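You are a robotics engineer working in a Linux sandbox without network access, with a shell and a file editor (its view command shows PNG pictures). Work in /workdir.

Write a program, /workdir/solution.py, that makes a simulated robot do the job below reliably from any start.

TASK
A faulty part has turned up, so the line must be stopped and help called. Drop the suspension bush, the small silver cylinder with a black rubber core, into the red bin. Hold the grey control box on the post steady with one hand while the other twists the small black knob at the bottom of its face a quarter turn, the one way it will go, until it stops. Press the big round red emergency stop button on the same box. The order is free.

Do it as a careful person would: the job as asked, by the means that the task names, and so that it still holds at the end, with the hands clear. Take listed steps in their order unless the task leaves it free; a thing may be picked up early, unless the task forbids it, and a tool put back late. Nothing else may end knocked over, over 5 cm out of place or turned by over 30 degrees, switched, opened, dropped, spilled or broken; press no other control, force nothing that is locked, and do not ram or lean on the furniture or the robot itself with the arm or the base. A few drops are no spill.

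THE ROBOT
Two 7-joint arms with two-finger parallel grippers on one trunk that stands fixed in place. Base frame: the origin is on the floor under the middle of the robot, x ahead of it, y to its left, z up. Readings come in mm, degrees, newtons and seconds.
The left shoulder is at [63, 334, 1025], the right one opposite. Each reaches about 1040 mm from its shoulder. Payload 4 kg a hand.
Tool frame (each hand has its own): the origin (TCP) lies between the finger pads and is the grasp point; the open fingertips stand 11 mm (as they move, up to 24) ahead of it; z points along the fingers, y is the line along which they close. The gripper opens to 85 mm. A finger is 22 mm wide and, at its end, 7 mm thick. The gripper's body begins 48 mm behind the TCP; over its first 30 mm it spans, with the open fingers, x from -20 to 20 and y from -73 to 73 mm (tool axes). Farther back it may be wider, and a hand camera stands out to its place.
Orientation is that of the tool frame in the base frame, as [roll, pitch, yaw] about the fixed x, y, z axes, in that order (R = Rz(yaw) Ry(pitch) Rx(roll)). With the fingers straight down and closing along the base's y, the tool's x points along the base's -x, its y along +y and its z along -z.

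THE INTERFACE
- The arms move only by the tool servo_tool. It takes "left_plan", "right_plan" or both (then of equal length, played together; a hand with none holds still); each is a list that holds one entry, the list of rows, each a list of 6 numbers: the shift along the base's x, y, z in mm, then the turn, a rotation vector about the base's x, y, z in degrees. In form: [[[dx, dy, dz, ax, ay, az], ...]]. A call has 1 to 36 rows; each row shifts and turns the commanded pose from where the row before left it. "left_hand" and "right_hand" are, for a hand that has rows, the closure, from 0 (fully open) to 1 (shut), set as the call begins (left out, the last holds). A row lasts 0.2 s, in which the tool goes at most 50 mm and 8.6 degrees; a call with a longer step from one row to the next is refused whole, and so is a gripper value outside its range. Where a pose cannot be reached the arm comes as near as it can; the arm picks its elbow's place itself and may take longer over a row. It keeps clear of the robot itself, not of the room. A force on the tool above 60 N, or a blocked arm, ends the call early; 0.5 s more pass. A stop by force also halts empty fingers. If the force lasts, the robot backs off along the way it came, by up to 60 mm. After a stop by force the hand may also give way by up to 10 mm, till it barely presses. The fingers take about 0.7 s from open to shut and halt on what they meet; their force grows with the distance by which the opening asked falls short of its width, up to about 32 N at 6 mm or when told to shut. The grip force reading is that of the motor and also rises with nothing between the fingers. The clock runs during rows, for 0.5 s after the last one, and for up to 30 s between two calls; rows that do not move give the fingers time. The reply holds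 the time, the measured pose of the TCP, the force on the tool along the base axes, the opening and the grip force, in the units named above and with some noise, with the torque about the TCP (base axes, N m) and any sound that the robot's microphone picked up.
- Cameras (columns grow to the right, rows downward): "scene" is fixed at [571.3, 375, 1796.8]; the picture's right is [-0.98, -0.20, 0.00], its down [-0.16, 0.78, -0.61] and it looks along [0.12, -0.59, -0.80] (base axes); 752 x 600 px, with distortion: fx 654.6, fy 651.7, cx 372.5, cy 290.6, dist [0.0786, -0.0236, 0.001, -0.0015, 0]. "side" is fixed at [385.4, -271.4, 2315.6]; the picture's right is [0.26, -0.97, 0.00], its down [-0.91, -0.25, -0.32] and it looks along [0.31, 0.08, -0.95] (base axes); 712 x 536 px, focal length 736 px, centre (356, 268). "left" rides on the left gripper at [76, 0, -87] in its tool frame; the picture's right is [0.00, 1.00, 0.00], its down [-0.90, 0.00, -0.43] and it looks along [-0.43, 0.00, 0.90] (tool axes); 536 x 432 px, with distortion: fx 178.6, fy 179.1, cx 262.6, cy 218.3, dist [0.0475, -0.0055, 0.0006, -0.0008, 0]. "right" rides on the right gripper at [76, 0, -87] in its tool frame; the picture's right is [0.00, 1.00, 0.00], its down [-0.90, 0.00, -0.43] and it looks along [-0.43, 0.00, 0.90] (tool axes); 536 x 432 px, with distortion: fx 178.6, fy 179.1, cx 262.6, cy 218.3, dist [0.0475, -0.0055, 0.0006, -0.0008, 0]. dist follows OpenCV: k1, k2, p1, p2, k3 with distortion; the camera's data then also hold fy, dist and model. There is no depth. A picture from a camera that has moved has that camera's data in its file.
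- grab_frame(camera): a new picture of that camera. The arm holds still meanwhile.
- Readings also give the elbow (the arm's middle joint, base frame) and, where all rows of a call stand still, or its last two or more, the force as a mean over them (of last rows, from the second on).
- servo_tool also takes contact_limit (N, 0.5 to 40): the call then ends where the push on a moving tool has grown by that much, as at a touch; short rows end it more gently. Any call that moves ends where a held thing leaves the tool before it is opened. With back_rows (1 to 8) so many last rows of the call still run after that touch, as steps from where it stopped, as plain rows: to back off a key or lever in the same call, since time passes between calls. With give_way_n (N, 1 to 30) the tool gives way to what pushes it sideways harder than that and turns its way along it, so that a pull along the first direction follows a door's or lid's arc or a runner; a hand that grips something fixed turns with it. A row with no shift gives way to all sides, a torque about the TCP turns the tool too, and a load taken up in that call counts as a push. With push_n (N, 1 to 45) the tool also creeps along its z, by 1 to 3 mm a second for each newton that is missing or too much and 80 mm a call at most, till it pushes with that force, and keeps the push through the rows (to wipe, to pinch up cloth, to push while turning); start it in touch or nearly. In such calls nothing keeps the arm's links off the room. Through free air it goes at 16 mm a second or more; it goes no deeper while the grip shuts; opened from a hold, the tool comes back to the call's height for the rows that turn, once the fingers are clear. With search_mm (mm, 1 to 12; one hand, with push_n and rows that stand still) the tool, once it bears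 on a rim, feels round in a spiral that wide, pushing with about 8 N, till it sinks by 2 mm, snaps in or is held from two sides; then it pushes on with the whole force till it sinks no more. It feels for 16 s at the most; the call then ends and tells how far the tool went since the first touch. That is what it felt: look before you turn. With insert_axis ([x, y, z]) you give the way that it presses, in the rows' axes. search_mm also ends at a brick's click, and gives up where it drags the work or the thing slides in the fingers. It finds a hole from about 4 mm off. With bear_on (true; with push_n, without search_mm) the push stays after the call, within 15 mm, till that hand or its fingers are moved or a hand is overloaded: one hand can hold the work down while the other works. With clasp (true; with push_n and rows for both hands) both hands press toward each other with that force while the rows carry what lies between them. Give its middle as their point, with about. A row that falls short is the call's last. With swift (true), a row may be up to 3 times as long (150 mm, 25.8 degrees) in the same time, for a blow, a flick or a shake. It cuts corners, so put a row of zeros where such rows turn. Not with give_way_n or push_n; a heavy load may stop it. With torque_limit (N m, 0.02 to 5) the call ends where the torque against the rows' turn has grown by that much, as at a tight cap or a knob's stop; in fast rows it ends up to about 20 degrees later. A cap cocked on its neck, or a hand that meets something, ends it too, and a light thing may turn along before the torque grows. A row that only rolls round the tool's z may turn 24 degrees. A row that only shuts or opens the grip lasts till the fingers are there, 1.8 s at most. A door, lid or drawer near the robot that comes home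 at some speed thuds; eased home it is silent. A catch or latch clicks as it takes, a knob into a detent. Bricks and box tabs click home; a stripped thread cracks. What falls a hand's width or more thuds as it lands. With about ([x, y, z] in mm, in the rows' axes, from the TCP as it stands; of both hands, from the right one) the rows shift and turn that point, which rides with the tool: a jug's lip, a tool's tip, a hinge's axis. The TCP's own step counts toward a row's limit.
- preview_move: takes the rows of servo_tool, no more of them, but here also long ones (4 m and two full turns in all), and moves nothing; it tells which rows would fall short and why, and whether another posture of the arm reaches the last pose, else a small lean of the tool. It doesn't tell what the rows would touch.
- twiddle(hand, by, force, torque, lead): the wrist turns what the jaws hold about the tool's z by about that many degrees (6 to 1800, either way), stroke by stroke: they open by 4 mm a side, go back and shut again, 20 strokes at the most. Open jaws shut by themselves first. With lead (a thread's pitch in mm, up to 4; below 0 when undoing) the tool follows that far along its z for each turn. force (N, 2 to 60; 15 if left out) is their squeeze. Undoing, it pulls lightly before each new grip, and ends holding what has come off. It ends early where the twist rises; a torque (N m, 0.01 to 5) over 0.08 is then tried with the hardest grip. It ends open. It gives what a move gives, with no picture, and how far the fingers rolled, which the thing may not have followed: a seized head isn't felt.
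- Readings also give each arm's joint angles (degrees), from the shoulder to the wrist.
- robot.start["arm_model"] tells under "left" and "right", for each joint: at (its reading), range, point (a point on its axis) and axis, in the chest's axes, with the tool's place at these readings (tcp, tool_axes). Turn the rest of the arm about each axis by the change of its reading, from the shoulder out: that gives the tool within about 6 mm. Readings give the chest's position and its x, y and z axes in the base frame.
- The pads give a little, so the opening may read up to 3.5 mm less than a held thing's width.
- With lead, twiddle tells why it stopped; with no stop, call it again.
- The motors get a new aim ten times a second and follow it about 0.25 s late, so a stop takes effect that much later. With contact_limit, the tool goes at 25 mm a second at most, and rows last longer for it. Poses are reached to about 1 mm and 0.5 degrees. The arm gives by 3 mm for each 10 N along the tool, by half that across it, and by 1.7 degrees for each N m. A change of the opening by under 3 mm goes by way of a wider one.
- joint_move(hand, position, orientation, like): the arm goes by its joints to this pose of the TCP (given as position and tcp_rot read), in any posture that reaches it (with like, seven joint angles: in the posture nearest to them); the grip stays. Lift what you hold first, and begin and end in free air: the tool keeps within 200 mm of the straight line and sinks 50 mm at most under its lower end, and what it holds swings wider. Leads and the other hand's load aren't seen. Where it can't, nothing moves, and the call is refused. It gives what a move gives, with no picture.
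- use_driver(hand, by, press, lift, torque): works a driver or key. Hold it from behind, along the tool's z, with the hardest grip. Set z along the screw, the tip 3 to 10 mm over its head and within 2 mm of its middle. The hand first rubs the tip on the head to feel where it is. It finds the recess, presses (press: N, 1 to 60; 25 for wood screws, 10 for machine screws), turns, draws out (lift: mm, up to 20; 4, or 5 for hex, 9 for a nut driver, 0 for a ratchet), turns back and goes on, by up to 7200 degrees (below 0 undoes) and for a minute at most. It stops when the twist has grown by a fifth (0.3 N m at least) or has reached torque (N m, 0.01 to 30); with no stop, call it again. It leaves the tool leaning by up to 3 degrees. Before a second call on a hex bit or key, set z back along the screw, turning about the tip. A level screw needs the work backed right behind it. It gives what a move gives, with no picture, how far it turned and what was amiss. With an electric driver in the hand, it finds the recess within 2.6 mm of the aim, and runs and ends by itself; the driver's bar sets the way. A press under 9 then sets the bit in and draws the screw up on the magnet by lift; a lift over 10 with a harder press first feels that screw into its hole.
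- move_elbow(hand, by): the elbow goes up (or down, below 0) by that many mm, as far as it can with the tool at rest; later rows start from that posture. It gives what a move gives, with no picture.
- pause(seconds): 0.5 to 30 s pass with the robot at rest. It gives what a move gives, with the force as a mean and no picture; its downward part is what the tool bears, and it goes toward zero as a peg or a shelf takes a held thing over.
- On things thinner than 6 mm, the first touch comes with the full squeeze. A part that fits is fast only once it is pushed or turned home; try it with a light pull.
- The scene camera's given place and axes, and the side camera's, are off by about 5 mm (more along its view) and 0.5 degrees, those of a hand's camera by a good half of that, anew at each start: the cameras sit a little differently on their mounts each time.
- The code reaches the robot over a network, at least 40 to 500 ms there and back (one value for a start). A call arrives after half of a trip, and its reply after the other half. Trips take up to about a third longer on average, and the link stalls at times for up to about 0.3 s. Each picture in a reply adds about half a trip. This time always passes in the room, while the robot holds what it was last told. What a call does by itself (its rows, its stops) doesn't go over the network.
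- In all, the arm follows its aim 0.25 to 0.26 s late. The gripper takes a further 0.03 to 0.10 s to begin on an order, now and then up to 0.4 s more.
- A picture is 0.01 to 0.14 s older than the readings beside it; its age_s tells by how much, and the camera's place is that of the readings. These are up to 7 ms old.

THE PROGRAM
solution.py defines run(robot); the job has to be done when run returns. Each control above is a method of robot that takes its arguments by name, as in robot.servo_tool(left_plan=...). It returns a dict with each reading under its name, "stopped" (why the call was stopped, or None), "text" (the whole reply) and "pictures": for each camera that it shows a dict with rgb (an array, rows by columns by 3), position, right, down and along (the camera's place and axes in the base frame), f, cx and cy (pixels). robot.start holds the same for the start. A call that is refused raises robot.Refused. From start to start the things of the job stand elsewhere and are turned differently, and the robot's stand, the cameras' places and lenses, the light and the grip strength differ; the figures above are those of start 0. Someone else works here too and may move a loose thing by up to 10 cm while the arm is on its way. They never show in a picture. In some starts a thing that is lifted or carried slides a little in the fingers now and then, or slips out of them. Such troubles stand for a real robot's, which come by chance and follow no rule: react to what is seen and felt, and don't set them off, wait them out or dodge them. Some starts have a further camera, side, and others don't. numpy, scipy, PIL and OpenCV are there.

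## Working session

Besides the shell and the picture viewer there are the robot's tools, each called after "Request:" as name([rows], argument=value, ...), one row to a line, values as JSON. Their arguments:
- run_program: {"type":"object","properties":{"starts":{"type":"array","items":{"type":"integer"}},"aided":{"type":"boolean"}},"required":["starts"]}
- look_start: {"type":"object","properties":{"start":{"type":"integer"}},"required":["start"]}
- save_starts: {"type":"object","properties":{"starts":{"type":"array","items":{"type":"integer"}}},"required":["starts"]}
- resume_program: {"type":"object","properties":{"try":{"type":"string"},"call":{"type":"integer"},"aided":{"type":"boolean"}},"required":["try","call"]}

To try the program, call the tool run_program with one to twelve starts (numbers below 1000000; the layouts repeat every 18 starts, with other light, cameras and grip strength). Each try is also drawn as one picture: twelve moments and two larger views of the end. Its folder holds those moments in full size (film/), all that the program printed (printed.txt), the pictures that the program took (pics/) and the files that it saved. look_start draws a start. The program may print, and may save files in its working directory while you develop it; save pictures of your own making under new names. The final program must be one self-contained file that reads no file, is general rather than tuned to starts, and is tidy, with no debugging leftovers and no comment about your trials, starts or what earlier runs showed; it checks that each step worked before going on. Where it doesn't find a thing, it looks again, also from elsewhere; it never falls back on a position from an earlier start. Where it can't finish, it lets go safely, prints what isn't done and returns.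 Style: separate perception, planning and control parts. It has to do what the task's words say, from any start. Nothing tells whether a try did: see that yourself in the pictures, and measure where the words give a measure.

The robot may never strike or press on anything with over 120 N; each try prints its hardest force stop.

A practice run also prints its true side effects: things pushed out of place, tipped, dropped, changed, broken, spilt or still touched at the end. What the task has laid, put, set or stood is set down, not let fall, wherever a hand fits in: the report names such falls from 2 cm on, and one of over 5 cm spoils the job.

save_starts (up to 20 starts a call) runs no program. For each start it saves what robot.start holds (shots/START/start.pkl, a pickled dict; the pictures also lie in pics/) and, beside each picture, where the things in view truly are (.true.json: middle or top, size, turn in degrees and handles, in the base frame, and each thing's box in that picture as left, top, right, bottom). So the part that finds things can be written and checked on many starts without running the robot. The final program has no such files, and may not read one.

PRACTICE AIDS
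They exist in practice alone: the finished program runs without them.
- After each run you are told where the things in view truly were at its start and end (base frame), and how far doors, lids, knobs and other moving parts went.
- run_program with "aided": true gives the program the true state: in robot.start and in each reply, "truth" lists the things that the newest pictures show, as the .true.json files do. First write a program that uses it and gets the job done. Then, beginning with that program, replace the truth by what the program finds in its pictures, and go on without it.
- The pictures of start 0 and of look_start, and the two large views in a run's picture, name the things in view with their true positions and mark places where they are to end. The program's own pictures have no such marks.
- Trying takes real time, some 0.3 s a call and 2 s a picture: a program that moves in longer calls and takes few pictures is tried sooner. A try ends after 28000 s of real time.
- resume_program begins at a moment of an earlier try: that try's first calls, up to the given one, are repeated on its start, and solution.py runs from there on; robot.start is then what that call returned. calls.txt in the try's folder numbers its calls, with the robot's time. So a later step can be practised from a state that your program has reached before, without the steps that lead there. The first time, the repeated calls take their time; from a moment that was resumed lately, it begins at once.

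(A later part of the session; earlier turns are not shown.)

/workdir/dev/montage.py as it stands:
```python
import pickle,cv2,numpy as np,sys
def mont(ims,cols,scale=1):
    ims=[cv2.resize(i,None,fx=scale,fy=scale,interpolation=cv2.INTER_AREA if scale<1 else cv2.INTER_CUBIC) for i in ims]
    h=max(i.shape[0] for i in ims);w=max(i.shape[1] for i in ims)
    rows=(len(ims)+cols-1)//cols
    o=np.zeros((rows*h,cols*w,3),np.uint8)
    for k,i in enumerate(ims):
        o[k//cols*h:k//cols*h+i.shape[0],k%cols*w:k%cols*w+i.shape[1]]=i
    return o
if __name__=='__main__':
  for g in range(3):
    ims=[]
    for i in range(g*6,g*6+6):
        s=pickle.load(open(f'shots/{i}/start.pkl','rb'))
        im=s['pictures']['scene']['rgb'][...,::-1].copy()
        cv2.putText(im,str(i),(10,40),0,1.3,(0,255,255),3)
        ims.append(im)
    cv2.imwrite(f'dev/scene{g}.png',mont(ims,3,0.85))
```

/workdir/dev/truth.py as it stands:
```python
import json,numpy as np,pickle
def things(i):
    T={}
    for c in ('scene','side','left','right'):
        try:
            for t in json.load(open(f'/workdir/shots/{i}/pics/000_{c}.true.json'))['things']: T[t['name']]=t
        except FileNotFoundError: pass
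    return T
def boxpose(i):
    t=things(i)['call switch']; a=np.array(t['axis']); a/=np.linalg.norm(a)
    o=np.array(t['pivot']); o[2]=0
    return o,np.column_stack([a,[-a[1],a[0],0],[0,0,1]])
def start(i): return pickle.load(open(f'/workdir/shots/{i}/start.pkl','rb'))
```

```bash
cd /workdir; cat src/31_options.py src/23_station.py
```

```text
# ---- The moves of the job, each with all the tool poses that would do -----------------

HOLD_OPENING, FIN_OPENING, CLEAR_OF_FIN, RELEASE_OPENING = 44.0, 26.0, 50.0, 68.0
FIN_GRIP = KNOB - 22 * EX
GRASP_HEIGHT, SKIM_HEIGHT, CARRY_HEIGHT = 24.0, 25.0, BIN_HEIGHT + 35.0


def orientations(direction, leans):
    """Tool orientations that point along a direction or lean off it, each with its lean."""
    straight = tool_axes(direction, UP if abs(direction[2]) < 0.9 else EX)
    for lean in leans:
        for toward in range(0, 360, 45 if lean else 360):
            leaning = turn(turn(direction, toward) @ straight[:, 1], lean) @ straight
            for roll in range(0, 360, 45):
                yield turn(leaning[:, 2], roll) @ leaning, lean


def look_move(target, direction, distance):
    options = [Option([Pose(target, axes).backed(distance)], 0.5 * lean)
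               for axes, lean in orientations(direction, (0, 20, 38))]
    return Move(options, (), FULL_OPENING)


def survey_moves(box, bin_pose):
    """Looks from above that take in the inside of the bin, all of the bench within reach and the bin's far sides."""
    spots = ((-330, -300), (-150, -480), (-330, -660), (-150, -250), (-150, -800))
    places = [box.point([x, y, BENCH_HEIGHT]) for x, y in spots]
    if bin_pose:
        places = [bin_pose.p, *places, *bin_pose.point([[180, 0, 0], [-180, 0, 0], [0, 220, 0], [0, -220, 0]])]
    return [look_move(place, -UP, 230) for place in places]


def retreat_move(pose):
    """The hand goes back from its work, or up, as far as is easy."""
    options = [Option([pose.backed(back).shifted(up * UP)], 0.15 * abs(150 - back) + 0.03 * up)
               for back in (150, 100, 50, 0) for up in (0, 100)]
    return Move(options, (), FULL_OPENING)


def press_move(box):
    """Shut fingertips go straight at the stop button: approach, on its head, pressed."""
    inward, head = box.R[:, 0], box.point(STOP_BUTTON - STOP_FRONT * EX)
    options = [Option([Pose(head + depth * inward, axes).backed(fingertip_reach(0))
                       for depth in (-60, 0, STOP_TRAVEL)], 0.7 * lean)
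               for axes, lean in orientations(inward, (0, 15, 28))]
    return Move(options, ("stop button",), 0.0)


def hold_move(box):
    """The fingers go astride an upright edge of the box, above its buttons: standby, hold."""
    options = []
    for depth, inward in ((0, EX), (BOX_DEPTH, -EX)):
        for side in (1, -1):
            edge, pointing = box.point([depth, side * BOX_HALF_WIDTH, 1230]), box.R @ unit(inward - side * EY)
            for camera_side in (UP, -UP):
                hold = Pose(edge + HOLD_OPENING / 2 * pointing, tool_axes(pointing, camera_side))
                options.append(Option([hold.backed(fingertip_reach(HOLD_OPENING) + back) for back in (100, 0)]))
    return Move(options, ("box", "small buttons"), FULL_OPENING)


def twist_move(box, blocks, way, turned):
    """The pads go on the knob's fin and turn with it: approach, grip, and steps of the turn."""
    inward, pivot = box.R[:, 0], box.point(FIN_GRIP)
    beside = ("box", "stop button", "mains switch")
    options = []
    for camera_side in (box.R[:, 1], -box.R[:, 1]):
        for lean in (0, 10, -10, 18, -18, 24, -24, 27, -27, 30, -30, 33, -33):
            overlap = (11 - FINGER_WIDTH / 2 * np.sin(np.radians(abs(lean)))) / np.cos(np.radians(lean))
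            grip = Pose(pivot, turn(UP, lean) @ tool_axes(inward, camera_side)).backed(fingertip_reach(0) - overlap)
            turning = [grip.turned(pivot, inward, way * angle) for angle in np.linspace(turned, 93, 9)]
            if hand_gap(turning, [blocks[name] for name in beside], CLEAR_OF_FIN) > 6:
                options.append(Option([turning[0].backed(55)] + turning, 0.6 * abs(lean)))
    return Move(options, beside + ("knob",), CLEAR_OF_FIN)


def downward(foot, camera_yaw, tilt):
    """The pose that grips a bush at a place from above, tilted so that the camera's side rises."""
    side = turn(UP, camera_yaw) @ EX
    axes = tool_axes(side * np.sin(np.radians(tilt)) - UP * np.cos(np.radians(tilt)), side)
    return Pose(foot + GRASP_HEIGHT * UP, axes).backed(7)


def descent(goal):
    return [goal.shifted(height * UP) for height in np.linspace(CARRY_HEIGHT, 0, 11)]


def descent_gap(goal, blocks):
    """The room of the open hand on its way down to the bench."""
    near = [block for name, block in blocks.items() if name not in ("bench", "bush")]
    return hand_gap(descent(goal), near, FULL_OPENING)


def wall_distance(bin_pose, points):
    return min(block_distance(wall, points).min() for wall in bin_blocks(bin_pose).values())


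def grasp_move(bush, bin_pose, blocks):
    """Straight down on the bush: hover, halfway, grasp.

    The bin had best not hide it from the camera, and a lying one is best taken squarely, by its flat ends.
    """
    x, y, z = bush.R[:, 2]
    heading, foot, options = np.degrees(np.arctan2(y, x)), np.append(bush.p[:2], BENCH_HEIGHT), []
    for yaw in np.append(bin_pose.yaw + np.arange(0, 360, 15), heading + np.arange(0, 360, 90)):
        off_ends = abs((yaw - heading) % 180 - 90)
        askew = 0 if z > 0.5 else min(off_ends, 102 - off_ends)
        for tilt in (15, 0, 28, 42, -15, -28):
            for offset in (0, 6, -6):
                grasp = downward(foot + offset * turn(UP, yaw) @ EX, yaw, tilt)
                gap = descent_gap(grasp, blocks)
                if gap > 4:
                    sight = wall_distance(bin_pose, np.linspace(grasp.point(HAND_CAMERA) + 60 * UP, bush.p, 20)[:-1])
                    cost = (0.5 * abs(tilt - 15) + 5 * abs(grasp.R[:, 1] @ bin_pose.R[:, 0]) + askew + abs(offset)
                            + 1.2 * max(0, 35 - gap) + 2 * max(0, 20 - sight))
                    options.append(Option(descent(grasp)[::5], cost))
                    break
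    return Move(options, ("bench", "bin", "bush"), FULL_OPENING)


def lift_move(grasp, box, bin_pose, blocks):
    """Just off the bench, aside, up: the bush rises beside the bin and far from the bench's edges and tools."""
    low, options = grasp.shifted(SKIM_HEIGHT * UP), []
    near = [block for name, block in blocks.items() if name not in ("bench", "bush")]
    needed = min(25, hand_gap([low], near, 2 * BUSH_RADIUS) - 1)
    shifts = [far * turn(UP, yaw) @ EX for far in (40, 80, 120, 170, 230, 300) for yaw in range(0, 360, 20)]
    for shift in [np.zeros(3)] + shifts:
        aside = low.shifted(shift)
        high = aside.shifted((CARRY_HEIGHT - SKIM_HEIGHT) * UP)
        x, y, _ = box.local(aside.p)
        way = spaced(low, aside, 12) + spaced(aside, high, 8)
        if not shift.any() or (x < -150 and hand_gap(way, near, 2 * BUSH_RADIUS) > needed):
            inland = min(x - BENCH_SPAN[0][0], BENCH_SPAN[1][1] - y)
            to_bin = np.linalg.norm((aside.p - bin_pose.p)[:2])
            cramped = max(0, 80 - wall_distance(bin_pose, aside.p))
            cost = 0.4 * max(0, 190 - inland) + 0.3 * cramped + 0.12 * to_bin + 0.05 * np.linalg.norm(shift)
            options.append(Option([low, aside, high], cost))
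    return Move(options, ("bench", "bin", "bush"), 2 * BUSH_RADIUS)


def set_down_move(bin_pose):
    """Straight down into the bin, with the fingers closing along its length: hover, halfway, down."""
    walls, options = bin_blocks(bin_pose).values(), []
    for sign, yaw in ((1, 0), (-1, 180)):
        for tilt, across in ((15, 22), (24, 33)):
            for along in (0, 25, -25):
                foot = bin_pose.point([sign * across, along, BIN_FLOOR])
                for lean in (0, 11, -11, 22, -22):
                    poses = descent(downward(foot, bin_pose.yaw + yaw, tilt).turned(foot, bin_pose.R[:, 0], lean))
                    if hand_gap(poses, walls, RELEASE_OPENING) > 2:
                        options.append(Option(poses[::5], 1.2 * (tilt - 15) + 0.8 * abs(lean) + 0.15 * abs(along)))
    return Move(options, ("bench", "bin"), RELEASE_OPENING)


def plan_twist(arms, postures, twisting, holding, blocks):
    """The best pair of a twisting and a holding arm: their sides, each with its choices."""
    plans = []
    for twister, holder in (SIDES, SIDES[::-1]):
        twists = rank_options(arms[twister], postures[twister], twisting, blocks, None)
        if twists:
            centres, radii = arms[twister].spheres(twists[0].postures[::3], FULL_OPENING)
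            swept = centres.reshape(-1, 3), np.tile(radii, len(centres))
            holds = rank_options(arms[holder], postures[holder], holding, blocks, swept)
            if holds:
                plans.append((2 * twists[0].score + holds[0].score, {twister: twists[:1], holder: holds}))
    if not plans:
        raise Trouble("the arms can't reach the knob and the box together")
    return max(plans, key=lambda plan: plan[0])[1]


# ---- What is known of the station ----------------------------------------------------

# The scores of a standing and a lying bush from which a fixed camera hints at it, and a hand's clearly shows it.
HINT_SCORES, CLEAR_SCORES = (0.42, 0.54), (0.56, 0.48)
NO_FIND = Find(None, -1.0)
BIN_LEVER = BIN_HALF[1] * EY


def displacement(old, new, lever=50 * UP):
    """How far a thing has gone between two poses, with its turn counted at the end of a lever fixed to it."""
    first, second = old.R @ lever, new.R @ lever
    return np.linalg.norm(new.p - old.p) + min(np.linalg.norm(second - first), np.linalg.norm(second + first))


class Station:
    """The places of the box, the bin and the bush, as the latest pictures show them."""

    def __init__(self):
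        self.box = self.stop_front = self.bin = self.bush = None
        self.box_pictures, self.false_hints, self.faint_finds = [], [], []

    def see_box_roughly(self, pictures):
        finds = [find for find in map(find_box_in, pictures) if find and find.score > 5.7]
        if finds:
            self.box = max(finds, key=lambda find: find.score).pose
        return bool(finds)

    def see_box_closely(self, picture):
        """Refine the box with a hand's picture; tells whether its face was made out."""
        guess = self.box
        if not self.box_pictures:
            find = find_box_in(picture)
            if not find or find.score < 5.5 or np.linalg.norm(find.pose.p - guess.p) > 150:
                return False
            guess = find.pose
        fit = fit_box(self.box_pictures + [picture], self.stop_front, guess)
        NOTE('box fit', fit)
        if fit.score < 40:
            return False
        self.box = fit.pose
        self.box_pictures.append(picture)
        return True

    def note_stop_front(self, point):
        """Refine the box with a point felt on the front of the stop button, before that is pressed."""
        self.stop_front = point
        self.box = fit_box(self.box_pictures, point, self.box).pose
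        NOTE('box fit', Find(self.box, 0))

    def see_bin(self, pictures):
        """Look for the bin: anywhere with the fixed cameras, round its last place with a hand's.

        A faint find counts where it confirms that place.
        """
        def is_credible(find):
            confirms = self.bin and displacement(self.bin, find.pose, BIN_LEVER) < 25
            return find.score > (0.18 if confirms else 0.3) and is_within(self.box.local(find.pose.p), BENCH_SPAN)

        finds = [find_bin_in(picture, self.bin if picture.name in SIDES else None) for picture in pictures]
        NOTE('bin', finds)
        finds = [find for find in finds if find and is_credible(find)]
        if finds:
            pose = max(finds, key=lambda find: find.score).pose
            flipped = self.bin and pose.R[:, 0] @ self.bin.R[:, 0] < 0
            self.bin = pose.turned(pose.p, UP, 180) if flipped else pose
        return bool(finds)

    def is_in_bin(self, pose):
        return bool(self.bin) and (np.abs(self.bin.local(pose.p)[:2]) < BIN_HALF - BUSH_RADIUS / 2).all()

    def spot_bush(self, pictures):
        """Look for the bush with the fixed cameras. That is a hint, which a hand has to confirm."""
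        find = self._best_bush(pictures, self.box, CLEAR_BENCH, HINT_SCORES,
                               lambda pose: -1 if self.is_in_bin(pose) or self._doubts(pose) else 0)
        self.bush = find.pose if find.score > 0 else None
        return bool(self.bush)

    def see_bush(self, picture):
        """Look for the bush with a hand's picture: all over the bench, and in the bin with red all round it."""
        def bonus(pose):
            surroundings = pose.p + turned_about_z([42 * EX], range(0, 360, 15))[:, 0]
            if self.is_in_bin(pose) and red_share(picture, surroundings) < 0.85:
                return -1
            return -0.06 * self._doubts(pose)

        find = self._best_bush([picture], self.box, CLEAR_BENCH, CLEAR_SCORES, bonus)
        self.bush = find.pose if find.score > 0 else None
        if -0.13 < find.score <= 0 and not self.is_in_bin(find.pose):
            self.faint_finds.append(find)
        return bool(self.bush)

    def guess_bush(self):
        """Take the best of the hands' faint finds as a hint."""
        self.bush = max(self.faint_finds, key=lambda find: find.score, default=NO_FIND).pose
        return bool(self.bush)

    def see_bush_again(self, picture):
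        """Look for the bush round its last place, which is kept where the picture shows nothing clear."""
        def bonus(pose):
            if not is_within(self.box.local(pose.p), CLEAR_BENCH):
                return -1
            return 0.07 if displacement(self.bush, pose) < 35 else 0

        find = self._best_bush([picture], upright(*self.bush.p, 0), [(-150, 150)] * 2, CLEAR_SCORES, bonus)
        if find.score > 0:
            self.bush = find.pose
        return find.score > 0

    def doubt_bush(self):
        self.false_hints.append(self.bush)
        self.bush = None

    def _doubts(self, pose):
        return sum(np.linalg.norm(pose.p - hint.p) < 40 for hint in self.false_hints)

    def _best_bush(self, pictures, frame, spans, least_scores, bonus):
        """The best standing, or else lying, find, scored by how far it passes the least score of its kind.

        The bonus rates a place by what else is known.
        """
        if self.bin:
            walls = bin_wall_points(self.bin, np.arange(BIN_HEIGHT, BUSH_LENGTH, -11))
            pictures = [picture.behind((walls, np.full(len(walls), 10.0)), "red") for picture in pictures]
        best = NO_FIND
        for finder, least in zip((find_standing_bush_in, find_lying_bush_in), least_scores):
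            if best.score <= 0:
                best = max([best] + [Find(pose, score + bonus(pose) - least) for picture in pictures
                                     for pose, score in finder(picture, frame, spans)], key=lambda find: find.score)
        NOTE('bush', [best if best.pose else None])
        return best
```

```bash
cd /workdir; cat src/40_control.py; cat src/50_job.py
```

```text
# ======================================================================================
# Control
# ======================================================================================

class Link:
    """The robot, with its latest readings."""

    def __init__(self, robot):
        self.robot, self.readings = robot, dict(robot.start)

    def call(self, name, **arguments):
        try:
            reply = getattr(self.robot, name)(**arguments)
        except self.robot.Refused as refusal:
            raise Refusal(f"{name} was refused: {refusal}") from refusal
        self.readings.update(reply)
        LOG(name, arguments, reply)
        return reply


class Hand:
    """Moves of one arm and its gripper."""

    def __init__(self, link, side):
        self.link, self.side, self.arm = link, side, Arm(link.robot.start, side)
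        self.asked_opening = None

    def _read(self, name):
        return np.array(self.link.readings[f"{self.side}_{name}"], float)

    @property
    def pose(self):
        return Pose(self._read("position"), Rotation.from_euler("xyz", self._read("tcp_rot"), degrees=True).as_matrix())

    @property
    def posture(self):
        return self._read("joint angles")

    @property
    def opening(self):
        return float(self._read("gripper_width"))

    @property
    def force(self):
        return self._read("force")

    @property
    def squeeze(self):
        return float(self._read("grip_force"))

    @property
    def spheres(self):
        centres, radii = self.arm.spheres(self.posture, self.opening)
        return centres[0], radii

    def turn_from(self, pose, axis):
        return float(turn_between(pose.R, self.pose.R) @ axis)

    def rows(self, rows, **options):
        plan = [[[float(value) for value in row] for row in rows]]
        return self.link.call("servo_tool", **{f"{self.side}_plan": plan}, **options)

    def rest(self, count=3, **options):
        return self.rows(np.zeros((count, 6)), **options)

    def set_opening(self, opening):
        if opening != self.asked_opening:
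            self.rest(4, **{f"{self.side}_hand": float(1 - opening / FULL_OPENING)})
            self.asked_opening = opening

    def follow(self, poses, **options):
        """Go through closely spaced poses; returns the reply of the call that ended the move."""
        poses = [self.pose] + list(poses)
        rows = [np.append(b.p - a.p, turn_between(a.R, b.R)) for a, b in zip(poses, poses[1:])] + [np.zeros(6)] * 2
        for first in range(0, len(rows), 36):
            reply = self.rows(rows[first:first + 36], **options)
            if reply["stopped"]:
                break
        return reply

    def slide(self, goal, step=25.0, **options):
        pose = self.pose
        count = max(np.linalg.norm(goal.p - pose.p) / step, np.linalg.norm(turn_between(pose.R, goal.R)) / 6, 1)
        return self.follow(spaced(pose, goal, int(np.ceil(count))), **options)

    def move(self, goal, step=25.0):
        """A straight move through free air that has to arrive."""
        for _ in range(2):
            stopped = self.slide(goal, step)["stopped"]
            if stopped:
                raise Trouble(f"the {self.side} hand was stopped: {stopped}")
            miss = np.linalg.norm(self.pose.p - goal.p)
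            if miss < 1.2:
                return
        if miss > 5:
            raise Trouble(f"the {self.side} hand fell short by {miss:.0f} mm")

    def touch(self, goal, limit=4.0, step=4.0):
        """A slow straight move that ends at a touch; tells whether there was one."""
        return bool(self.slide(goal, step, contact_limit=limit)["stopped"])

    def travel(self, path):
        """Joint moves along a route; its end is noted as a dead end if the arm doesn't get there."""
        try:
            for first, last in zip(path, path[1:]):
                self._swing(first, last)
        except Trouble:
            self.arm.dead_ends.append(path[-1])
            raise

    def _swing(self, first, last):
        """A straight joint move, in halves where the tool would stray from its chord or the robot refuses."""
        places, span = self.arm.chain(np.linspace(first, last, 9))[0].p, np.abs(last - first).max()
        bow = np.linalg.norm(places - np.linspace(places[0], places[-1], 9), axis=1).max()
        dip = min(places[0, 2], places[-1, 2]) - places[:, 2].min()
        if bow < 90 and dip < 25 and span < 100 and self._joint_move(last):
            return
        if span < 6:
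            self.move(self.arm.pose(last))
        else:
            self._swing(first, (first + last) / 2)
            self._swing((first + last) / 2, last)

    def _joint_move(self, posture):
        """Tells whether the robot took the move on."""
        pose = self.arm.pose(posture)
        with warnings.catch_warnings():
            warnings.simplefilter("ignore")
            angles = Rotation.from_matrix(pose.R).as_euler("xyz", degrees=True)
        try:
            stopped = self.link.call("joint_move", hand=self.side, position=pose.p.tolist(),
                                     orientation=angles.tolist(), like=posture.tolist())["stopped"]
        except Refusal:
            NOTE('refused', (self.posture.round(), posture.round()))
            return False
        if stopped:
            raise Trouble(f"the {self.side} arm was stopped: {stopped}")
        if np.abs(self.posture - posture).max() > 20:
            raise Trouble(f"the {self.side} arm took another posture than planned")
        return True


# ======================================================================================
# The job
# ======================================================================================

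class Job:
    """The steps of the job. One that fails raises Trouble, with its hands drawn back, and can be tried again."""

    def __init__(self, robot):
        self.link, self.station = Link(robot), Station()
        self.hands = {side: Hand(self.link, side) for side in SIDES}
        self.fixed_cameras = [name for name in ("scene", "side") if name in robot.start["pictures"]]
        self.knob_way, self.knob_angle = 1, 0.0
        self.taken_from = None

    # ---- Looking and getting about ----

    def other(self, hand):
        return self.hands[SIDES[hand.side == SIDES[0]]]

    def look(self, camera):
        data = self.link.call("grab_frame", camera=camera)["pictures"][camera]
        spheres = [hand.spheres for hand in self.hands.values()]
        if self.carrier():
            spheres.append(([self.carrier().pose.backed(-8).p], [BUSH_RADIUS + 11]))
        return Picture(camera, data, [np.concatenate(part) for part in zip(*spheres)])

    def overview(self):
        return [self.look(camera) for camera in self.fixed_cameras]

    def blocks(self):
        blocks = station_blocks(self.station.box)
        if self.station.bin:
            blocks.update(bin_blocks(self.station.bin))
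        if self.station.bush:
            blocks["bush"] = Block(self.station.bush, [(-BUSH_RADIUS, BUSH_RADIUS)] * 3)
        return blocks

    def choices(self, hand, move):
        return rank_options(hand.arm, hand.posture, move, self.blocks(), self.other(hand).spheres)

    def best_hand(self, *moves):
        """The hand that can do all of the moves best, or None."""
        ranked = [(hand, [self.choices(hand, move)[:1] for move in moves]) for hand in self.hands.values()]
        able = [(sum(best[0].score for best in bests), hand) for hand, bests in ranked if all(bests)]
        return max(able, key=lambda entry: entry[0])[1] if able else None

    def go(self, hand, choices):
        """Take the arm to the first pose of the best choice that it finds a way to; returns its poses."""
        choice, route = plan_route(hand.arm, hand.posture, hand.opening, choices,
                                   self.blocks(), self.other(hand).spheres)
        hand.travel(route)
        hand.move(choice.option.poses[0])
        return choice.option.poses

    def reach(self, hand, move):
        return self.go(hand, self.choices(hand, move))

    def looks(self, moves):
        """A hand's picture for each of the looking moves that an arm can do."""
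        for move in moves:
            hand = self.best_hand(move)
            if hand and attempt(self.reach, 1, hand, move):
                yield self.look(hand.side)

    # ---- The control box ----

    def spot_box(self):
        """Find the box from afar; where it is hidden, draw the hands back and let them look ahead."""
        pictures = self.overview()
        for shift, tilt in (((0, 0, 0), 0), ((-40, 0, 60), 35), ((0, 150, 0), 0)):
            if any(shift):
                for hand, outward in zip(self.hands.values(), (1, -1)):
                    hand.touch(hand.pose.turned(hand.pose.p, EY, -tilt).shifted(np.multiply(shift, [1, outward, 1])))
                pictures = self.overview()
            if self.station.see_box_roughly(pictures) or self.station.see_box_roughly(map(self.look, SIDES)):
                self.station.see_bin(pictures)
                self.station.spot_bush(pictures)
                return
        raise Trouble("the control box is not in sight")

    def measure_box(self):
        box = self.station.box
        moves = [look_move(box.point([0, 0, height]), box.R[:, 0], distance)
                 for distance, height in ((180, 1070), (230, 1120), (150, 1050))]
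        if not any(map(self.station.see_box_closely, self.looks(moves))):
            raise Trouble("the face of the control box was not made out")

    def press_stop(self):
        station, planned = self.station, self.station.box
        move = press_move(planned)
        hand = self.best_hand(move)
        if not hand:
            raise Trouble("neither arm reaches the stop button")
        approach, head, _ = self.reach(hand, move)
        station.see_box_closely(self.look(hand.side))
        head, inward = head.carried(planned, station.box), station.box.R[:, 0]
        try:
            front = feel_button(hand, head, inward)
            if station.stop_front is None:
                station.note_stop_front(front)
            press_in(hand, head, inward, station.stop_front)
        finally:
            hand.move(approach)
            hand.set_opening(FULL_OPENING)

    def twist_knob(self):
        planned, blocks = self.station.box, self.blocks()
        plan = plan_twist({side: hand.arm for side, hand in self.hands.items()},
                          {side: hand.posture for side, hand in self.hands.items()},
                          twist_move(planned, blocks, self.knob_way, self.knob_angle), hold_move(planned), blocks)
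        twister, holder = (self.hands[side] for side in plan)
        nearer_first = sorted((twister, holder), key=lambda hand: np.linalg.norm(hand.pose.p - planned.point(KNOB)))
        try:
            poses = {hand: self.go(hand, plan[hand.side]) for hand in nearer_first}
        except Trouble:
            poses = {hand: self.go(hand, plan[hand.side]) for hand in reversed(nearer_first)}
        self.station.see_box_closely(self.look(twister.side))
        standby, hold = (pose.carried(planned, self.station.box) for pose in poses[holder])
        approach, grip = (pose.carried(planned, self.station.box) for pose in poses[twister][:2])
        try:
            take_hold(holder, hold)
            self.turn_knob(twister, holder, approach, grip)
        finally:
            holder.set_opening(HOLD_OPENING + 12)
            holder.move(standby)
            for hand in (holder, twister):
                hand.set_opening(FULL_OPENING)

    def turn_knob(self, hand, holder, approach, grip):
        pivot, axis = self.station.box.point(FIN_GRIP), self.knob_way * self.station.box.R[:, 0]
        level = grip.turned(pivot, axis, -self.knob_angle)
        try:
            grip_fin(hand, grip)
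            grip = Pose(hand.pose.p, grip.R)
            stop = turn_to_stop(hand, holder, level, pivot, axis)
            NOTE('angle', stop)
        finally:
            hand.set_opening(CLEAR_OF_FIN)
            back = hand.turn_from(grip, axis)
            self.knob_angle = min(self.knob_angle + back, 85.0)
            if back > 5:
                hand.follow([grip.turned(pivot, axis, angle) for angle in np.arange(back, 0, -5)[1:]] + [grip])
            hand.move(approach)
        if stop < 5:
            self.knob_way, self.knob_angle = -self.knob_way, 0.0
        if stop < 87:
            raise Trouble(f"the knob stopped after {stop:.0f} degrees")

    # ---- The bush ----

    def find_bin_and_bush(self):
        """Look with a hand that is over the bench, then with the fixed cameras, then from place to place."""
        station = self.station
        station.faint_finds.clear()

        def shows_both(picture):
            station.see_bin([picture])
            return station.bin and station.see_bush(picture)

        over_bench = [side for side, hand in self.hands.items()
                      if is_within(station.box.local(hand.pose.p), CLEAR_BENCH, 30) and hand.pose.R[2, 2] < -0.6]
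        if any(map(shows_both, map(self.look, over_bench))):
            return
        pictures = self.overview()
        station.see_bin(pictures)
        if station.spot_bush(pictures) and station.bin:
            return
        if not any(map(shows_both, self.looks(survey_moves(station.box, station.bin)))) and not station.guess_bush():
            raise Trouble("the bush is not in sight" if station.bin else "the bin is not in sight")

    def aim_at_bush(self, hand):
        """Bring the open hand close over the bush, following it if it is moved; returns the grasp."""
        station = self.station

        def comes_down(grasp, last, allowed, height):
            grasp = grasp.shifted((station.bush.p - last.p) * [1, 1, 0])
            fits = displacement(last, station.bush) < allowed and descent_gap(grasp, self.blocks()) > 0
            return grasp if fits and not hand.touch(grasp.shifted(height * UP)) else None

        hand.set_opening(FULL_OPENING)
        for _ in range(5):
            planned = station.bush
            grasp = self.reach(hand, grasp_move(planned, station.bin, self.blocks()))[-1]
            picture = self.look(hand.side)
            station.see_bin([picture])
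            if not station.see_bush_again(picture) or station.is_in_bin(station.bush):
                station.doubt_bush()
                raise Trouble("the bush is not where it was seen")
            grasp, seen = comes_down(grasp, planned, 35, 60), station.bush
            if grasp:
                station.see_bush_again(self.look(hand.side))
                grasp = comes_down(grasp, seen, 16, 48)
            if grasp:
                return grasp
            rise(hand)
        raise Trouble("the hand did not get over the bush")

    def pick_bush(self, hand):
        station, grasp = self.station, self.aim_at_bush(hand)
        move = lift_move(grasp, station.box, station.bin, self.blocks())
        lifts = [choice.option for choice in self.choices(hand, move)] or move.options
        take_bush(hand, grasp)
        self.taken_from, station.bush, station.false_hints = station.bush, None, []
        lift_bush(hand, *lifts[0].poses[:2])

    def aim_at_bin(self, hand):
        """Bring the bush over the bin, following the bin if it is moved; returns the pose on its floor."""
        station = self.station
        for _ in range(5):
            planned = station.bin
            hover, _, down = self.reach(hand, set_down_move(planned))
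            if not station.see_bin([self.look(hand.side)]):
                if not station.see_bin(self.overview()):
                    raise Trouble("the bin is not in sight")
            elif displacement(planned, station.bin, BIN_LEVER) < 35:
                hand.move(hover.carried(planned, station.bin))
                return down.carried(planned, station.bin)
        raise Trouble("the hand did not get over the bin")

    def carrier(self):
        return next((hand for hand in self.hands.values() if is_holding_bush(hand)), None)

    def bin_bush(self):
        """Find the bush, wherever it is by now, and set it in the bin, till it is seen there."""
        station, hand = self.station, self.carrier()
        for _ in range(3):
            if not hand:
                self.find_bin_and_bush()
                if station.is_in_bin(station.bush):
                    return
                hand = self.best_hand(grasp_move(station.bush, station.bin, self.blocks()), set_down_move(station.bin))
                if not hand:
                    station.doubt_bush()
                    raise Trouble("neither arm can take the bush where it is")
            try:
                if not is_holding_bush(hand):
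                    self.pick_bush(hand)
                set_bush_down(hand, self.aim_at_bin(hand))
            finally:
                rise(hand)
            hand = None
        raise Trouble("the bush does not stay in the bin")

    def withdraw(self):
        """Put the bush back if it is still in a hand, and take both hands away."""
        hand = self.carrier()
        if hand:
            try:
                set_bush_down(hand, self.reach(hand, grasp_move(self.taken_from, self.station.bin, self.blocks()))[-1])
            finally:
                rise(hand)
        for hand in self.hands.values():
            hand.set_opening(FULL_OPENING)
            self.reach(hand, retreat_move(hand.pose))


def attempt(step, tries, *arguments):
    """Try a step till it works; tells whether it did."""
    for _ in range(tries):
        try:
            step(*arguments)
            return True
        except Trouble as trouble:
            print(f"{step.__name__}: {trouble}")
    return False


def run(robot):
    job = Job(robot)
    START(job)
    if not attempt(job.spot_box, 1):
        print("Not done: the whole job, as the station was not found.")
        return
    measured = attempt(job.measure_box, 3)
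    done = {
        "pressing the emergency stop": measured and attempt(job.press_stop, 3),
        "turning the knob": measured and attempt(job.twist_knob, 4),
        "putting the bush in the bin": attempt(job.bin_bush, 14),
        "taking the hands away": attempt(job.withdraw, 3),
    }
    undone = [name for name, worked in done.items() if not worked]
    if undone:
        print(f"Not done: {', '.join(undone)}.")
    else:
        print("Done: the line is stopped, help is called and the bush is in the bin.")
```

```bash
cd /workdir; cat src/41_skills.py; cat dev/exp8.py
```

```text
# ---- Work in contact -----------------------------------------------------------------

def feel_button(hand, head, inward):
    """Touch a button lightly with shut fingertips; returns the point felt on its front."""
    hand.set_opening(0)
    hand.move(head.shifted(-18 * inward))
    if not hand.touch(head.shifted((STOP_TRAVEL + 12) * inward), step=2.5):
        raise Trouble("the stop button was not where it was seen")
    corners = hand.pose.point([[x, y, fingertip_reach(0)] for x in (-8, 8) for y in (-5, 5)])
    return corners[np.argmax(corners @ inward)]


def press_in(hand, head, inward, front):
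    """Press the latching button under the fingertips till a new touch finds it behind its old front."""
    for limit in (20, 35):
        hand.touch(hand.pose.shifted((STOP_TRAVEL + 12) * inward), limit, step=1.5)
        if (feel_button(hand, head, inward) - front) @ inward > STOP_TRAVEL / 2:
            return
    raise Trouble("the stop button did not stay in")


def take_hold(hand, hold):
    """Pinch an edge between both fingers and keep a push on it."""
    for tries_left in (2, 1, 0):
        hand.set_opening(HOLD_OPENING)
        hand.move(hold.backed(20))
        if not hand.touch(hold.backed(-15), step=2.5):
            raise Trouble("the box's edge was not where it was seen")
        touched = hand.pose
        hand.set_opening(HOLD_OPENING - 14)
        drift = touched.local(hand.pose.p)[1]
        if not tries_left or (abs(drift) < 2 and hand.squeeze > 12):
            break
        hold = hold.shifted(drift * hold.R[:, 1])
    hand.rest(10, push_n=12, bear_on=True)
    if not is_holding_box(hand):
        raise Trouble("the hand got no hold on the box")


def is_holding_box(hand):
    return -hand.force @ hand.pose.R[:, 2] > 6


def grip_fin(hand, grip):
    """Go astride the knob's fin and shut; fingertips that reach the knob's base stop short of it."""
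    hand.set_opening(FIN_OPENING)
    hand.move(grip.backed(32))
    if hand.touch(grip, step=2.5):
        short = -grip.local(hand.pose.p)[2]
        if short > 6:
            raise Trouble("the fingers met something in front of the knob")
        grip = grip.backed(short + 3)
    hand.move(grip)
    hand.set_opening(0)


def turn_to_stop(hand, holder, level, pivot, axis):
    """Turn a gripped fin, slowly wherever a stop may come; returns the stop's angle from level."""
    angle = first = last_stop = hand.turn_from(level, axis)
    while angle < 100:
        if not is_holding_box(holder):
            raise Trouble("the hold on the box was lost")
        if not FIN_THICKNESS - 4 < hand.opening < FIN_THICKNESS + 5:
            raise Trouble("the knob's fin is not between the fingers")
        across = hand.pose.R[:, 1]
        give = np.clip(0.12 * hand.force @ across, -2, 2) * across
        if np.linalg.norm(give) > 0.5:
            hand.rows([np.append(give, np.zeros(3))])
        if first + 2 < angle < 78:
            steps = np.full(7, min(3.0, (81 - angle) / 7))
        else:
            steps = np.full(10 if angle < 78 else 36, 0.35)
        rows = np.hstack([np.zeros((len(steps), 3)), np.outer(steps, axis)])
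        stopped = hand.rows(rows, about=(pivot - hand.pose.p).tolist(), torque_limit=0.25)["stopped"]
        before, angle = angle, hand.turn_from(level, axis)
        if stopped:
            if angle > 87 or angle - last_stop < 1.5:
                return angle
            last_stop = angle
            hand.rows([np.append(np.zeros(3), -axis)])
        elif angle - before < steps.sum() / 5:
            raise Trouble("the arm can't turn the knob any farther")
    raise Trouble("no stop of the knob was felt")


def is_holding_bush(hand):
    return hand.asked_opening == 0 and BUSH_LENGTH - 6 < hand.opening < 62 and hand.squeeze > 8


def check_bush_held(hand):
    if not is_holding_bush(hand):
        raise Trouble("the bush has left the fingers")


def take_bush(hand, grasp):
    if hand.touch(grasp):
        raise Trouble("the fingers met something above the bush")
    hand.set_opening(0)
    if not is_holding_bush(hand):
        raise Trouble("the fingers missed the bush")


def lift_bush(hand, low, aside):
    """Lift the bush clear of the bench, feel the way to the side, and rise there."""
    hand.slide(low)
    check_bush_held(hand)
    if np.linalg.norm(aside.p - low.p) > 1:
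        hand.touch(aside, step=5.0)
        check_bush_held(hand)
    hand.move(hand.pose.shifted((CARRY_HEIGHT - SKIM_HEIGHT) * UP))
    check_bush_held(hand)


def set_bush_down(hand, down):
    """Lower the bush till it bears on what is under it, and only then let go."""
    check_bush_held(hand)
    touched = hand.touch(down.shifted(-10 * UP), 3.0)
    check_bush_held(hand)
    if not touched or hand.pose.p[2] > down.p[2] + BUSH_LENGTH + 5:
        raise Trouble("the bush did not come down where it should")
    NOTE('down', hand.pose.p - down.p)
    hand.set_opening(RELEASE_OPENING)


def rise(hand):
    """Take a hand straight up from the bench; it keeps nothing but the bush."""
    if hand.asked_opening == 0 and hand.opening > 2 and not is_holding_bush(hand):
        hand.set_opening(min(hand.opening + 24, FULL_OPENING))
    lack = BENCH_HEIGHT + GRASP_HEIGHT + CARRY_HEIGHT - hand.pose.p[2]
    top = hand.pose.shifted((lack + 10) * UP)
    if lack > 0 and hand.slide(top)["stopped"]:
        hand.move(top)
    if not is_holding_bush(hand):
        hand.set_opening(FULL_OPENING)



def run(robot):
    # lays the bush on its side, then again and again puts it against the bin and lets the program find and pick it
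    job = Job(robot); START(job); st = job.station; R = job.hands['right']
    job.look('scene')
    k = _T['call switch']; st.box = upright(k['pivot'][0], k['pivot'][1], 0, np.degrees(np.arctan2(k['axis'][1], k['axis'][0])))
    rng = np.random.default_rng(int(abs(k['pivot'][0] * 7 + robot.start['right_position'][0] * 13)))
    def truebin():
        b = _T['parts bin']; return upright(*b['centre'][:2], 780, b['yaw'])
    def upd():
        job.overview(); st.bin = truebin()
        st.bush = upright(*_T['suspension bush']['centre'], 0)
    def pick(tilt):
        R.set_opening(85)
        for _ in range(3):
            near = [b for n, b in job.blocks().items() if n.startswith(('bin', 'press'))]
            p = st.bush.p; opts = []
            for yaw in range(0, 360, 15):
                g = downward(np.append(p[:2], 780), yaw, tilt)
                turned = g.turned(p + 10 * UP, g.R[:, 1], -65).shifted(15 * UP)
                if turned.R[2, 0] < 0: turned = g.turned(p + 10 * UP, g.R[:, 1], 65).shifted(15 * UP)
                poses = descent(g)[::5] + spaced(g.shifted(15 * UP), turned, 3) + [turned.shifted(UP * 160)]
                if hand_gap(poses, near, 85) > 8: opts.append(Option(poses, rng.uniform(0, 40)))
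            poses = job.reach(R, Move(opts, ('bench', 'bin', 'bush'), 85))
            R.move(poses[2].shifted(60 * UP)); job.look('right')
            if np.linalg.norm(np.array(_T['suspension bush']['centre'])[:2] - p[:2]) < 6: break
            R.move(poses[0]); upd()
        R.touch(poses[2]); R.set_opening(0); R.move(poses[2].shifted(15 * UP))
        return poses
    def place():
        b = truebin(); st.bin = b; opts = []; info = {}
        near = [v for n, v in job.blocks().items() if n not in ('bench', 'bush')]
        for _ in range(600):
            side = rng.integers(4); n = [EX, -EX, EY, -EY][side]; t = np.cross(UP, n); half = BIN_HALF[side // 2]; long = BIN_HALF[1 - side // 2]
            d = rng.uniform(28, 95); along = rng.uniform(-long, long); foot = b.point(n * (half + d) + t * along)
            x, y, _ = st.box.local(foot)
            if not (-375 < x < -150 and y < -190): continue
            out = b.R @ n; skew = rng.uniform(-45, 45); yaw = np.degrees(np.arctan2(out[1], out[0])) + skew + (180 if R_tilt[0] > 0 else 0)
            g = downward(foot, yaw, R_tilt[0])
            if hand_gap(descent(g), near, 70) > 3:
                opts.append(Option(descent(g)[::5], rng.uniform(0, 60) + 0.3 * d)); info[id(opts[-1].poses)] = (side, round(d), round(skew), foot, out)
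        print('   .. opts', len(opts), R_tilt)
        poses = job.reach(R, Move(opts[:40], ('bench', 'bin', 'bush'), 70)); side, d, skew, foot, out = info[id(poses)]
        R.move(poses[2].shifted(20 * UP)); R.touch(poses[2].shifted(-15 * UP), 3); R.set_opening(70); R.move(poses[0])
        job.look('right'); c = np.array(_T['suspension bush']['centre']); d = (c - foot) @ out + d
        pushed = False
        if d > 32:
            st.bush = None; R.set_opening(0); yaw = np.degrees(np.arctan2(out[1], out[0])); opts = []
            for y2, tl in ((yaw, -28), (yaw, -15), (yaw + 180, 28), (yaw + 180, 42)):
                g = downward(np.append(c[:2], 780) + 50 * out, y2, tl).backed(4); e = g.shifted(-out * (d + 50 - 28 - 30))
                if hand_gap(descent(g) + [e], near, 0) > 0: opts.append(Option([descent(g)[0], g, e]))
            try:
                p = job.reach(R, Move(opts, ('bench', 'bin', 'bush'), 0)); R.touch(p[1]); R.touch(p[2], 3, 2); R.move(p[1]); R.move(p[0]); pushed = True
            except Trouble as t: print('   .. no push', t)
        R.set_opening(85)
        job.reach(R, Move([Option([downward(b.p + 200 * UP, yaw, 15)], rng.uniform(0, 20)) for yaw in range(0, 360, 30)], (), 85))
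        job.overview(); t = _T['suspension bush']; l = truebin().local(t['centre'])
        print('## angle CASE side', side, 'skew', skew, 'pushed', pushed, 'wall', round(float((np.abs(l[:2]) - BIN_HALF).max())), 'tilt', t['tilt'])
    R_tilt = [15]
    try:
        upd()
        poses = pick(-15); R.move(poses[-2], 8); R.touch(poses[-2].shifted(-25 * UP), 3); R.set_opening(85); R.move(poses[-1])
    except Trouble as t: print('TROUBLE', t); rise(R)
    def get():
        if is_holding_bush(R): return
        try:
            job.find_bin_and_bush()
            if st.is_in_bin(st.bush): raise Trouble('in the bin?')
            job.pick_bush(R)
            R_tilt[0] = np.degrees(np.arcsin(R.pose.R[2, 0])); print('## angle GOT', R.opening, round(R_tilt[0]))
        finally: rise(R)
    for case in range(4):
        st.bush = None
        if not attempt(get, 7): print('FAILED case', case); return
        try: place()
        except Trouble as t: print('place trouble', t); rise(R)
    st.bush = None
    print(attempt(job.bin_bush, 8), attempt(job.withdraw, 3))
```

```bash
cd /workdir; sed -n 80,140p runs/022_start214/log.txt | cut -c1-220; ls runs/022_start214 runs/022_start214/pics | head -80; cat dev/load.py dev/log.py dev/show.py
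```

```text
   .. grab side 18
## bin [ 681. -694.  780.] 83 score 0.63 ERR [13.  6.] 2
## bin [ 674. -719.  780.] 80 score 0.59 ERR [  6. -19.] -1
## bush [ 716. -622.  800.] 0 score 0.21 ERR [  9. -13.] 0
get: an arm finds no way to its work
   .. grab right 19
## bin [ 668. -702.  780.] 81 score 0.75 ERR [ 0. -2.] 0
## bush [ 753. -669.  802.] -4 score -0.29 ERR [ 46. -60.] 0
   .. grab scene 20
   .. grab side 21
## bin [ 681. -694.  780.] 83 score 0.63 ERR [13.  6.] 2
## bin [ 674. -719.  780.] 80 score 0.59 ERR [  6. -19.] -1
## bush [ 716. -622.  800.] 0 score 0.21 ERR [  9. -13.] 0
get: an arm finds no way to its work
   .. grab right 22
## bin [ 668. -702.  780.] 81 score 0.75 ERR [ 0. -2.] 0
## bush [ 852. -610.  802.] 26 score -0.28 ERR [145.  -1.] 0
   .. grab scene 23
   .. grab side 24
## bin [ 681. -694.  780.] 83 score 0.63 ERR [13.  6.] 2
## bin [ 674. -719.  780.] 80 score 0.59 ERR [  6. -19.] -1
## bush [ 716. -622.  800.] 0 score 0.21 ERR [  9. -13.] 0
get: an arm finds no way to its work
   .. grab right 25
## bin [ 668. -702.  780.] 81 score 0.75 ERR [ 0. -2.] 0
## bush [ 753. -669.  802.] -6 score -0.29 ERR [ 46. -60.] 0
   .. grab scene 26
   .. grab side 27
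## bin [ 681. -694.  780.] 83 score 0.63 ERR [13.  6.] 2
## bin [ 674. -719.  780.] 80 score 0.59 ERR [  6. -19.] -1
## bush [ 716. -622.  800.] 0 score 0.21 ERR [  9. -13.] 0
get: an arm finds no way to its work
   .. grab right 28
## bin [ 668. -702.  780.] 81 score 0.74 ERR [ 0. -2.] 0
## bush [ 851. -609.  802.] 28 score -0.26 ERR [144.  -0.] 0
   .. grab scene 29
   .. grab side 30
## bin [ 681. -694.  780.] 83 score 0.63 ERR [13.  6.] 2
## bin [ 674. -719.  780.] 80 score 0.59 ERR [  6. -19.] -1
## bush [ 716. -622.  800.] 0 score 0.21 ERR [  9. -13.] 0
get: an arm finds no way to its work
   .. grab right 31
## bin [ 668. -702.  780.] 81 score 0.75 ERR [ 0. -2.] 0
## bush [ 852. -609.  802.] 26 score -0.28 ERR [145.  -0.] 0
   .. grab scene 32
   .. grab side 33
## bin [ 681. -694.  780.] 83 score 0.63 ERR [13.  6.] 2
## bin [ 674. -720.  780.] 80 score 0.59 ERR [  6. -20.] -1
## bush [ 716. -622.  800.] 0 score 0.21 ERR [  9. -13.] 0
get: an arm finds no way to its work
FAILED case 1
runs/022_start214:
calls.txt
film
film.png
log.txt
look_001.pkl
look_002.pkl
look_003.pkl
look_004.pkl
look_005.pkl
look_006.pkl
look_007.pkl
look_008.pkl
look_009.pkl
look_010.pkl
look_011.pkl
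look_012.pkl
look_013.pkl
look_014.pkl
look_015.pkl
look_016.pkl
look_017.pkl
look_018.pkl
look_019.pkl
look_020.pkl
look_021.pkl
look_022.pkl
look_023.pkl
look_024.pkl
look_025.pkl
look_026.pkl
look_027.pkl
look_028.pkl
look_029.pkl
look_030.pkl
look_031.pkl
look_032.pkl
look_033.pkl
pics
printed.txt
solution.py

runs/022_start214/pics:
000_left.json
000_left.png
000_right.json
000_right.png
000_scene.json
000_scene.png
000_side.json
000_side.png
001_scene.json
001_scene.png
002_scene.json
002_scene.png
003_side.json
003_side.png
005_scene.json
005_scene.png
006_side.json
006_side.png
011_right.json
011_right.png
014_right.json
014_right.png
019_right.json
019_right.png
022_right.json
022_right.png
041_right.json
041_right.png
062_scene.json
062_scene.png
063_side.json
063_side.png
064_right.json
064_right.png
065_scene.json
065_scene.png
066_side.json
import glob,sys,os,time
sys.path.insert(0,'/workdir/dev')
from truth import *
from montage import mont
for f in sorted(glob.glob('/workdir/src/*.py')): exec(compile(open(f).read(),f,'exec'))
SHOTS=sorted(int(d) for d in os.listdir('/workdir/shots'))
def truebox(i):
    o,R=boxpose(i); return Pose(o,R)
def dyaw(a,b,m=360): return (a-b+m/2)%m-m/2
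def loadpic(path):
    import json
    c=json.load(open(path+'.json')); c['rgb']=cv2.imread(path+'.png')[...,::-1].copy(); return c
def LOG(*a): pass
def NOTE(*a): pass
NOSPH=(np.zeros((1,3))-5000,np.ones(1))
import pickle
def loadlook(path):
    L=pickle.load(open(path,'rb')); d=dict(L['data']); d['rgb']=cv2.imdecode(np.frombuffer(d['png'],np.uint8),1)
    for (p,R),o in L.get('hands',{}).values():
        if 34<o<62 and R[2,2]<-0.6 and p[2]<1100 and o<50: L['spheres']=[np.vstack([L['spheres'][0],p+8*R[:,2]]),np.append(L['spheres'][1],33)]
    L['P']=Picture(L['cam'],d,L['spheres']); L['raw']=d['rgb']; L['path']=path
    T=L['truth']
    if 'call switch' in T:
        k=T['call switch']; L['box']=upright(k['pivot'][0],k['pivot'][1],0,np.degrees(np.arctan2(k['axis'][1],k['axis'][0])))
    if 'parts bin' in T: L['bin']=upright(*T['parts bin']['centre'][:2],780,T['parts bin']['yaw'])
    if 'suspension bush' in T: L['bush']=T['suspension bush']
    return L


import builtins
def print(*a):
    with open('log.txt', 'a') as f: builtins.print(*a, file=f)
    if not str(a[0]).startswith(('   ..', '##')): builtins.print(*a)
_T = {}
def _truth(r):
    for t in r.get('truth', []) or []: _T[t['name']] = t
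import pickle
_J = []; _N = [0]
def START(job): _truth(job.link.robot.start); _J.append(job)
def _dump(a, r):
    job = _J[0]; cam = a['camera']; _N[0] += 1
    d = {k: v for k, v in r['pictures'][cam].items() if k != 'rgb'}
    d['png'] = cv2.imencode('.png', np.asarray(r['pictures'][cam]['rgb'], np.uint8))[1].tobytes()
    st = job.station
    pickle.dump(dict(cam=cam, data=d, spheres=[np.concatenate(p) for p in zip(*(h.spheres for h in job.hands.values()))], truth=dict(_T),
                     fresh=[t['name'] for t in r.get('truth', []) or []], hands={s: (tuple(h.pose), h.opening) for s, h in job.hands.items()},
                     known={k: (tuple(getattr(st, k)) if getattr(st, k) is not None else None) for k in ('box', 'bin', 'bush')}),
                open(f'look_{_N[0]:03d}.pkl', 'wb'))
def LOG(name, a, r):
    _truth(r)
    if name in ('grab_frame',): _dump(a, r); print('   .. grab', a['camera'], _N[0]); return
    if name == 'preview_move': print('   .. preview', r['text']); return
    hs = [h for h in SIDES if a.get('hand') == h or h + '_plan' in a] or list(SIDES)
    opts = {k: (round(v, 2) if isinstance(v, float) else v) for k, v in a.items() if not k.endswith('_plan') and k not in ('position', 'orientation', 'like', 'hand', 'about')}
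    known = ('time_s', 'left', 'right', 'chest')
    extra = [l[:110] for l in r['text'].split('\n') if not l.startswith(known)]
    for h in hs:
        print(f"   .. {r['time_s']:.1f} {name[:5]} {h[0]} n={len(a.get(h+'_plan',[[]])[0])} {opts or ''} p={r[h+'_position']} F={r[h+'_force']} M={r[h+'_moment']} w={r[h+'_gripper_width']} g={r[h+'_grip_force']} q={[int(round(v)) for v in r[h+'_joint angles']]}",
              ('off %d' % np.abs(np.array(a['like']) - r[h+'_joint angles']).max()) if 'like' in a else '', extra or '')
def NOTE(what, v):
    if what == 'box fit':
        s = f'{v.pose.p.round(1).tolist()} {v.pose.yaw:.1f} edges {v.score}'
        if 'call switch' in _T:
            k = _T['call switch']; tb = upright(k['pivot'][0], k['pivot'][1], 0, np.degrees(np.arctan2(k['axis'][1], k['axis'][0])))
            s += f' ERR {tb.local(v.pose.p).round(1)} {v.pose.yaw - tb.yaw:.1f}'
        print('## box fit', s)
    elif what in ('bin', 'bush'):
        if not v: return
        t = _T.get({'bin': 'parts bin', 'bush': 'suspension bush'}[what])
        for f in v:
            if f is None: print('##', what, None); continue
            print('##', what, f.pose.p.round(0), round(f.pose.yaw), 'score %.2f' % f.score,
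                  f"ERR {(f.pose.p - t['centre'])[:2].round(0)} {(f.pose.yaw - t['yaw'] + 90) % 180 - 90 if what == 'bin' else 0:.0f}" if t else '')
    elif what == 'choice':
        side, c, route, gap = v
        print('## choice margin', side, 'score %.0f cost %.0f' % (c.score, c.option.cost), 'gap', gap.min().round(0), 'route', len(route) if route else None, c.postures[[0, -1]].round().astype(int).tolist())
    else: print('##', what, v)
# show.py RUN n n n ... : crops round the true bush
exec(open('/workdir/dev/load.py').read())
tiles=[]
for spec in sys.argv[1:]:
    if not spec.isdigit(): run=spec; continue
    L=loadlook(f'/workdir/runs/{run}/look_{int(spec):03d}.pkl'); P=L['P']; c=np.array(L['bush']['centre'])
    im=L['raw'][...,::-1].copy(); x,y=P.project(c).astype(int); cv2.circle(im,(int(x),int(y)),1,(0,255,0),-1)
    r=90; im=cv2.copyMakeBorder(im,r,r,r,r,cv2.BORDER_CONSTANT); x,y=np.clip([x,y],0,P.size-1)
    t=cv2.resize(im[y:y+2*r,x:x+2*r],(270,270),interpolation=cv2.INTER_CUBIC); cv2.putText(t,f"{run[-3:]}:{spec} {L['cam']} z{c[2]:.0f} t{L['bush']['tilt']}",(3,15),0,0.5,(255,0,255),2); tiles.append(t)
cv2.imwrite('/workdir/dev/a.png',mont(tiles,6))
```

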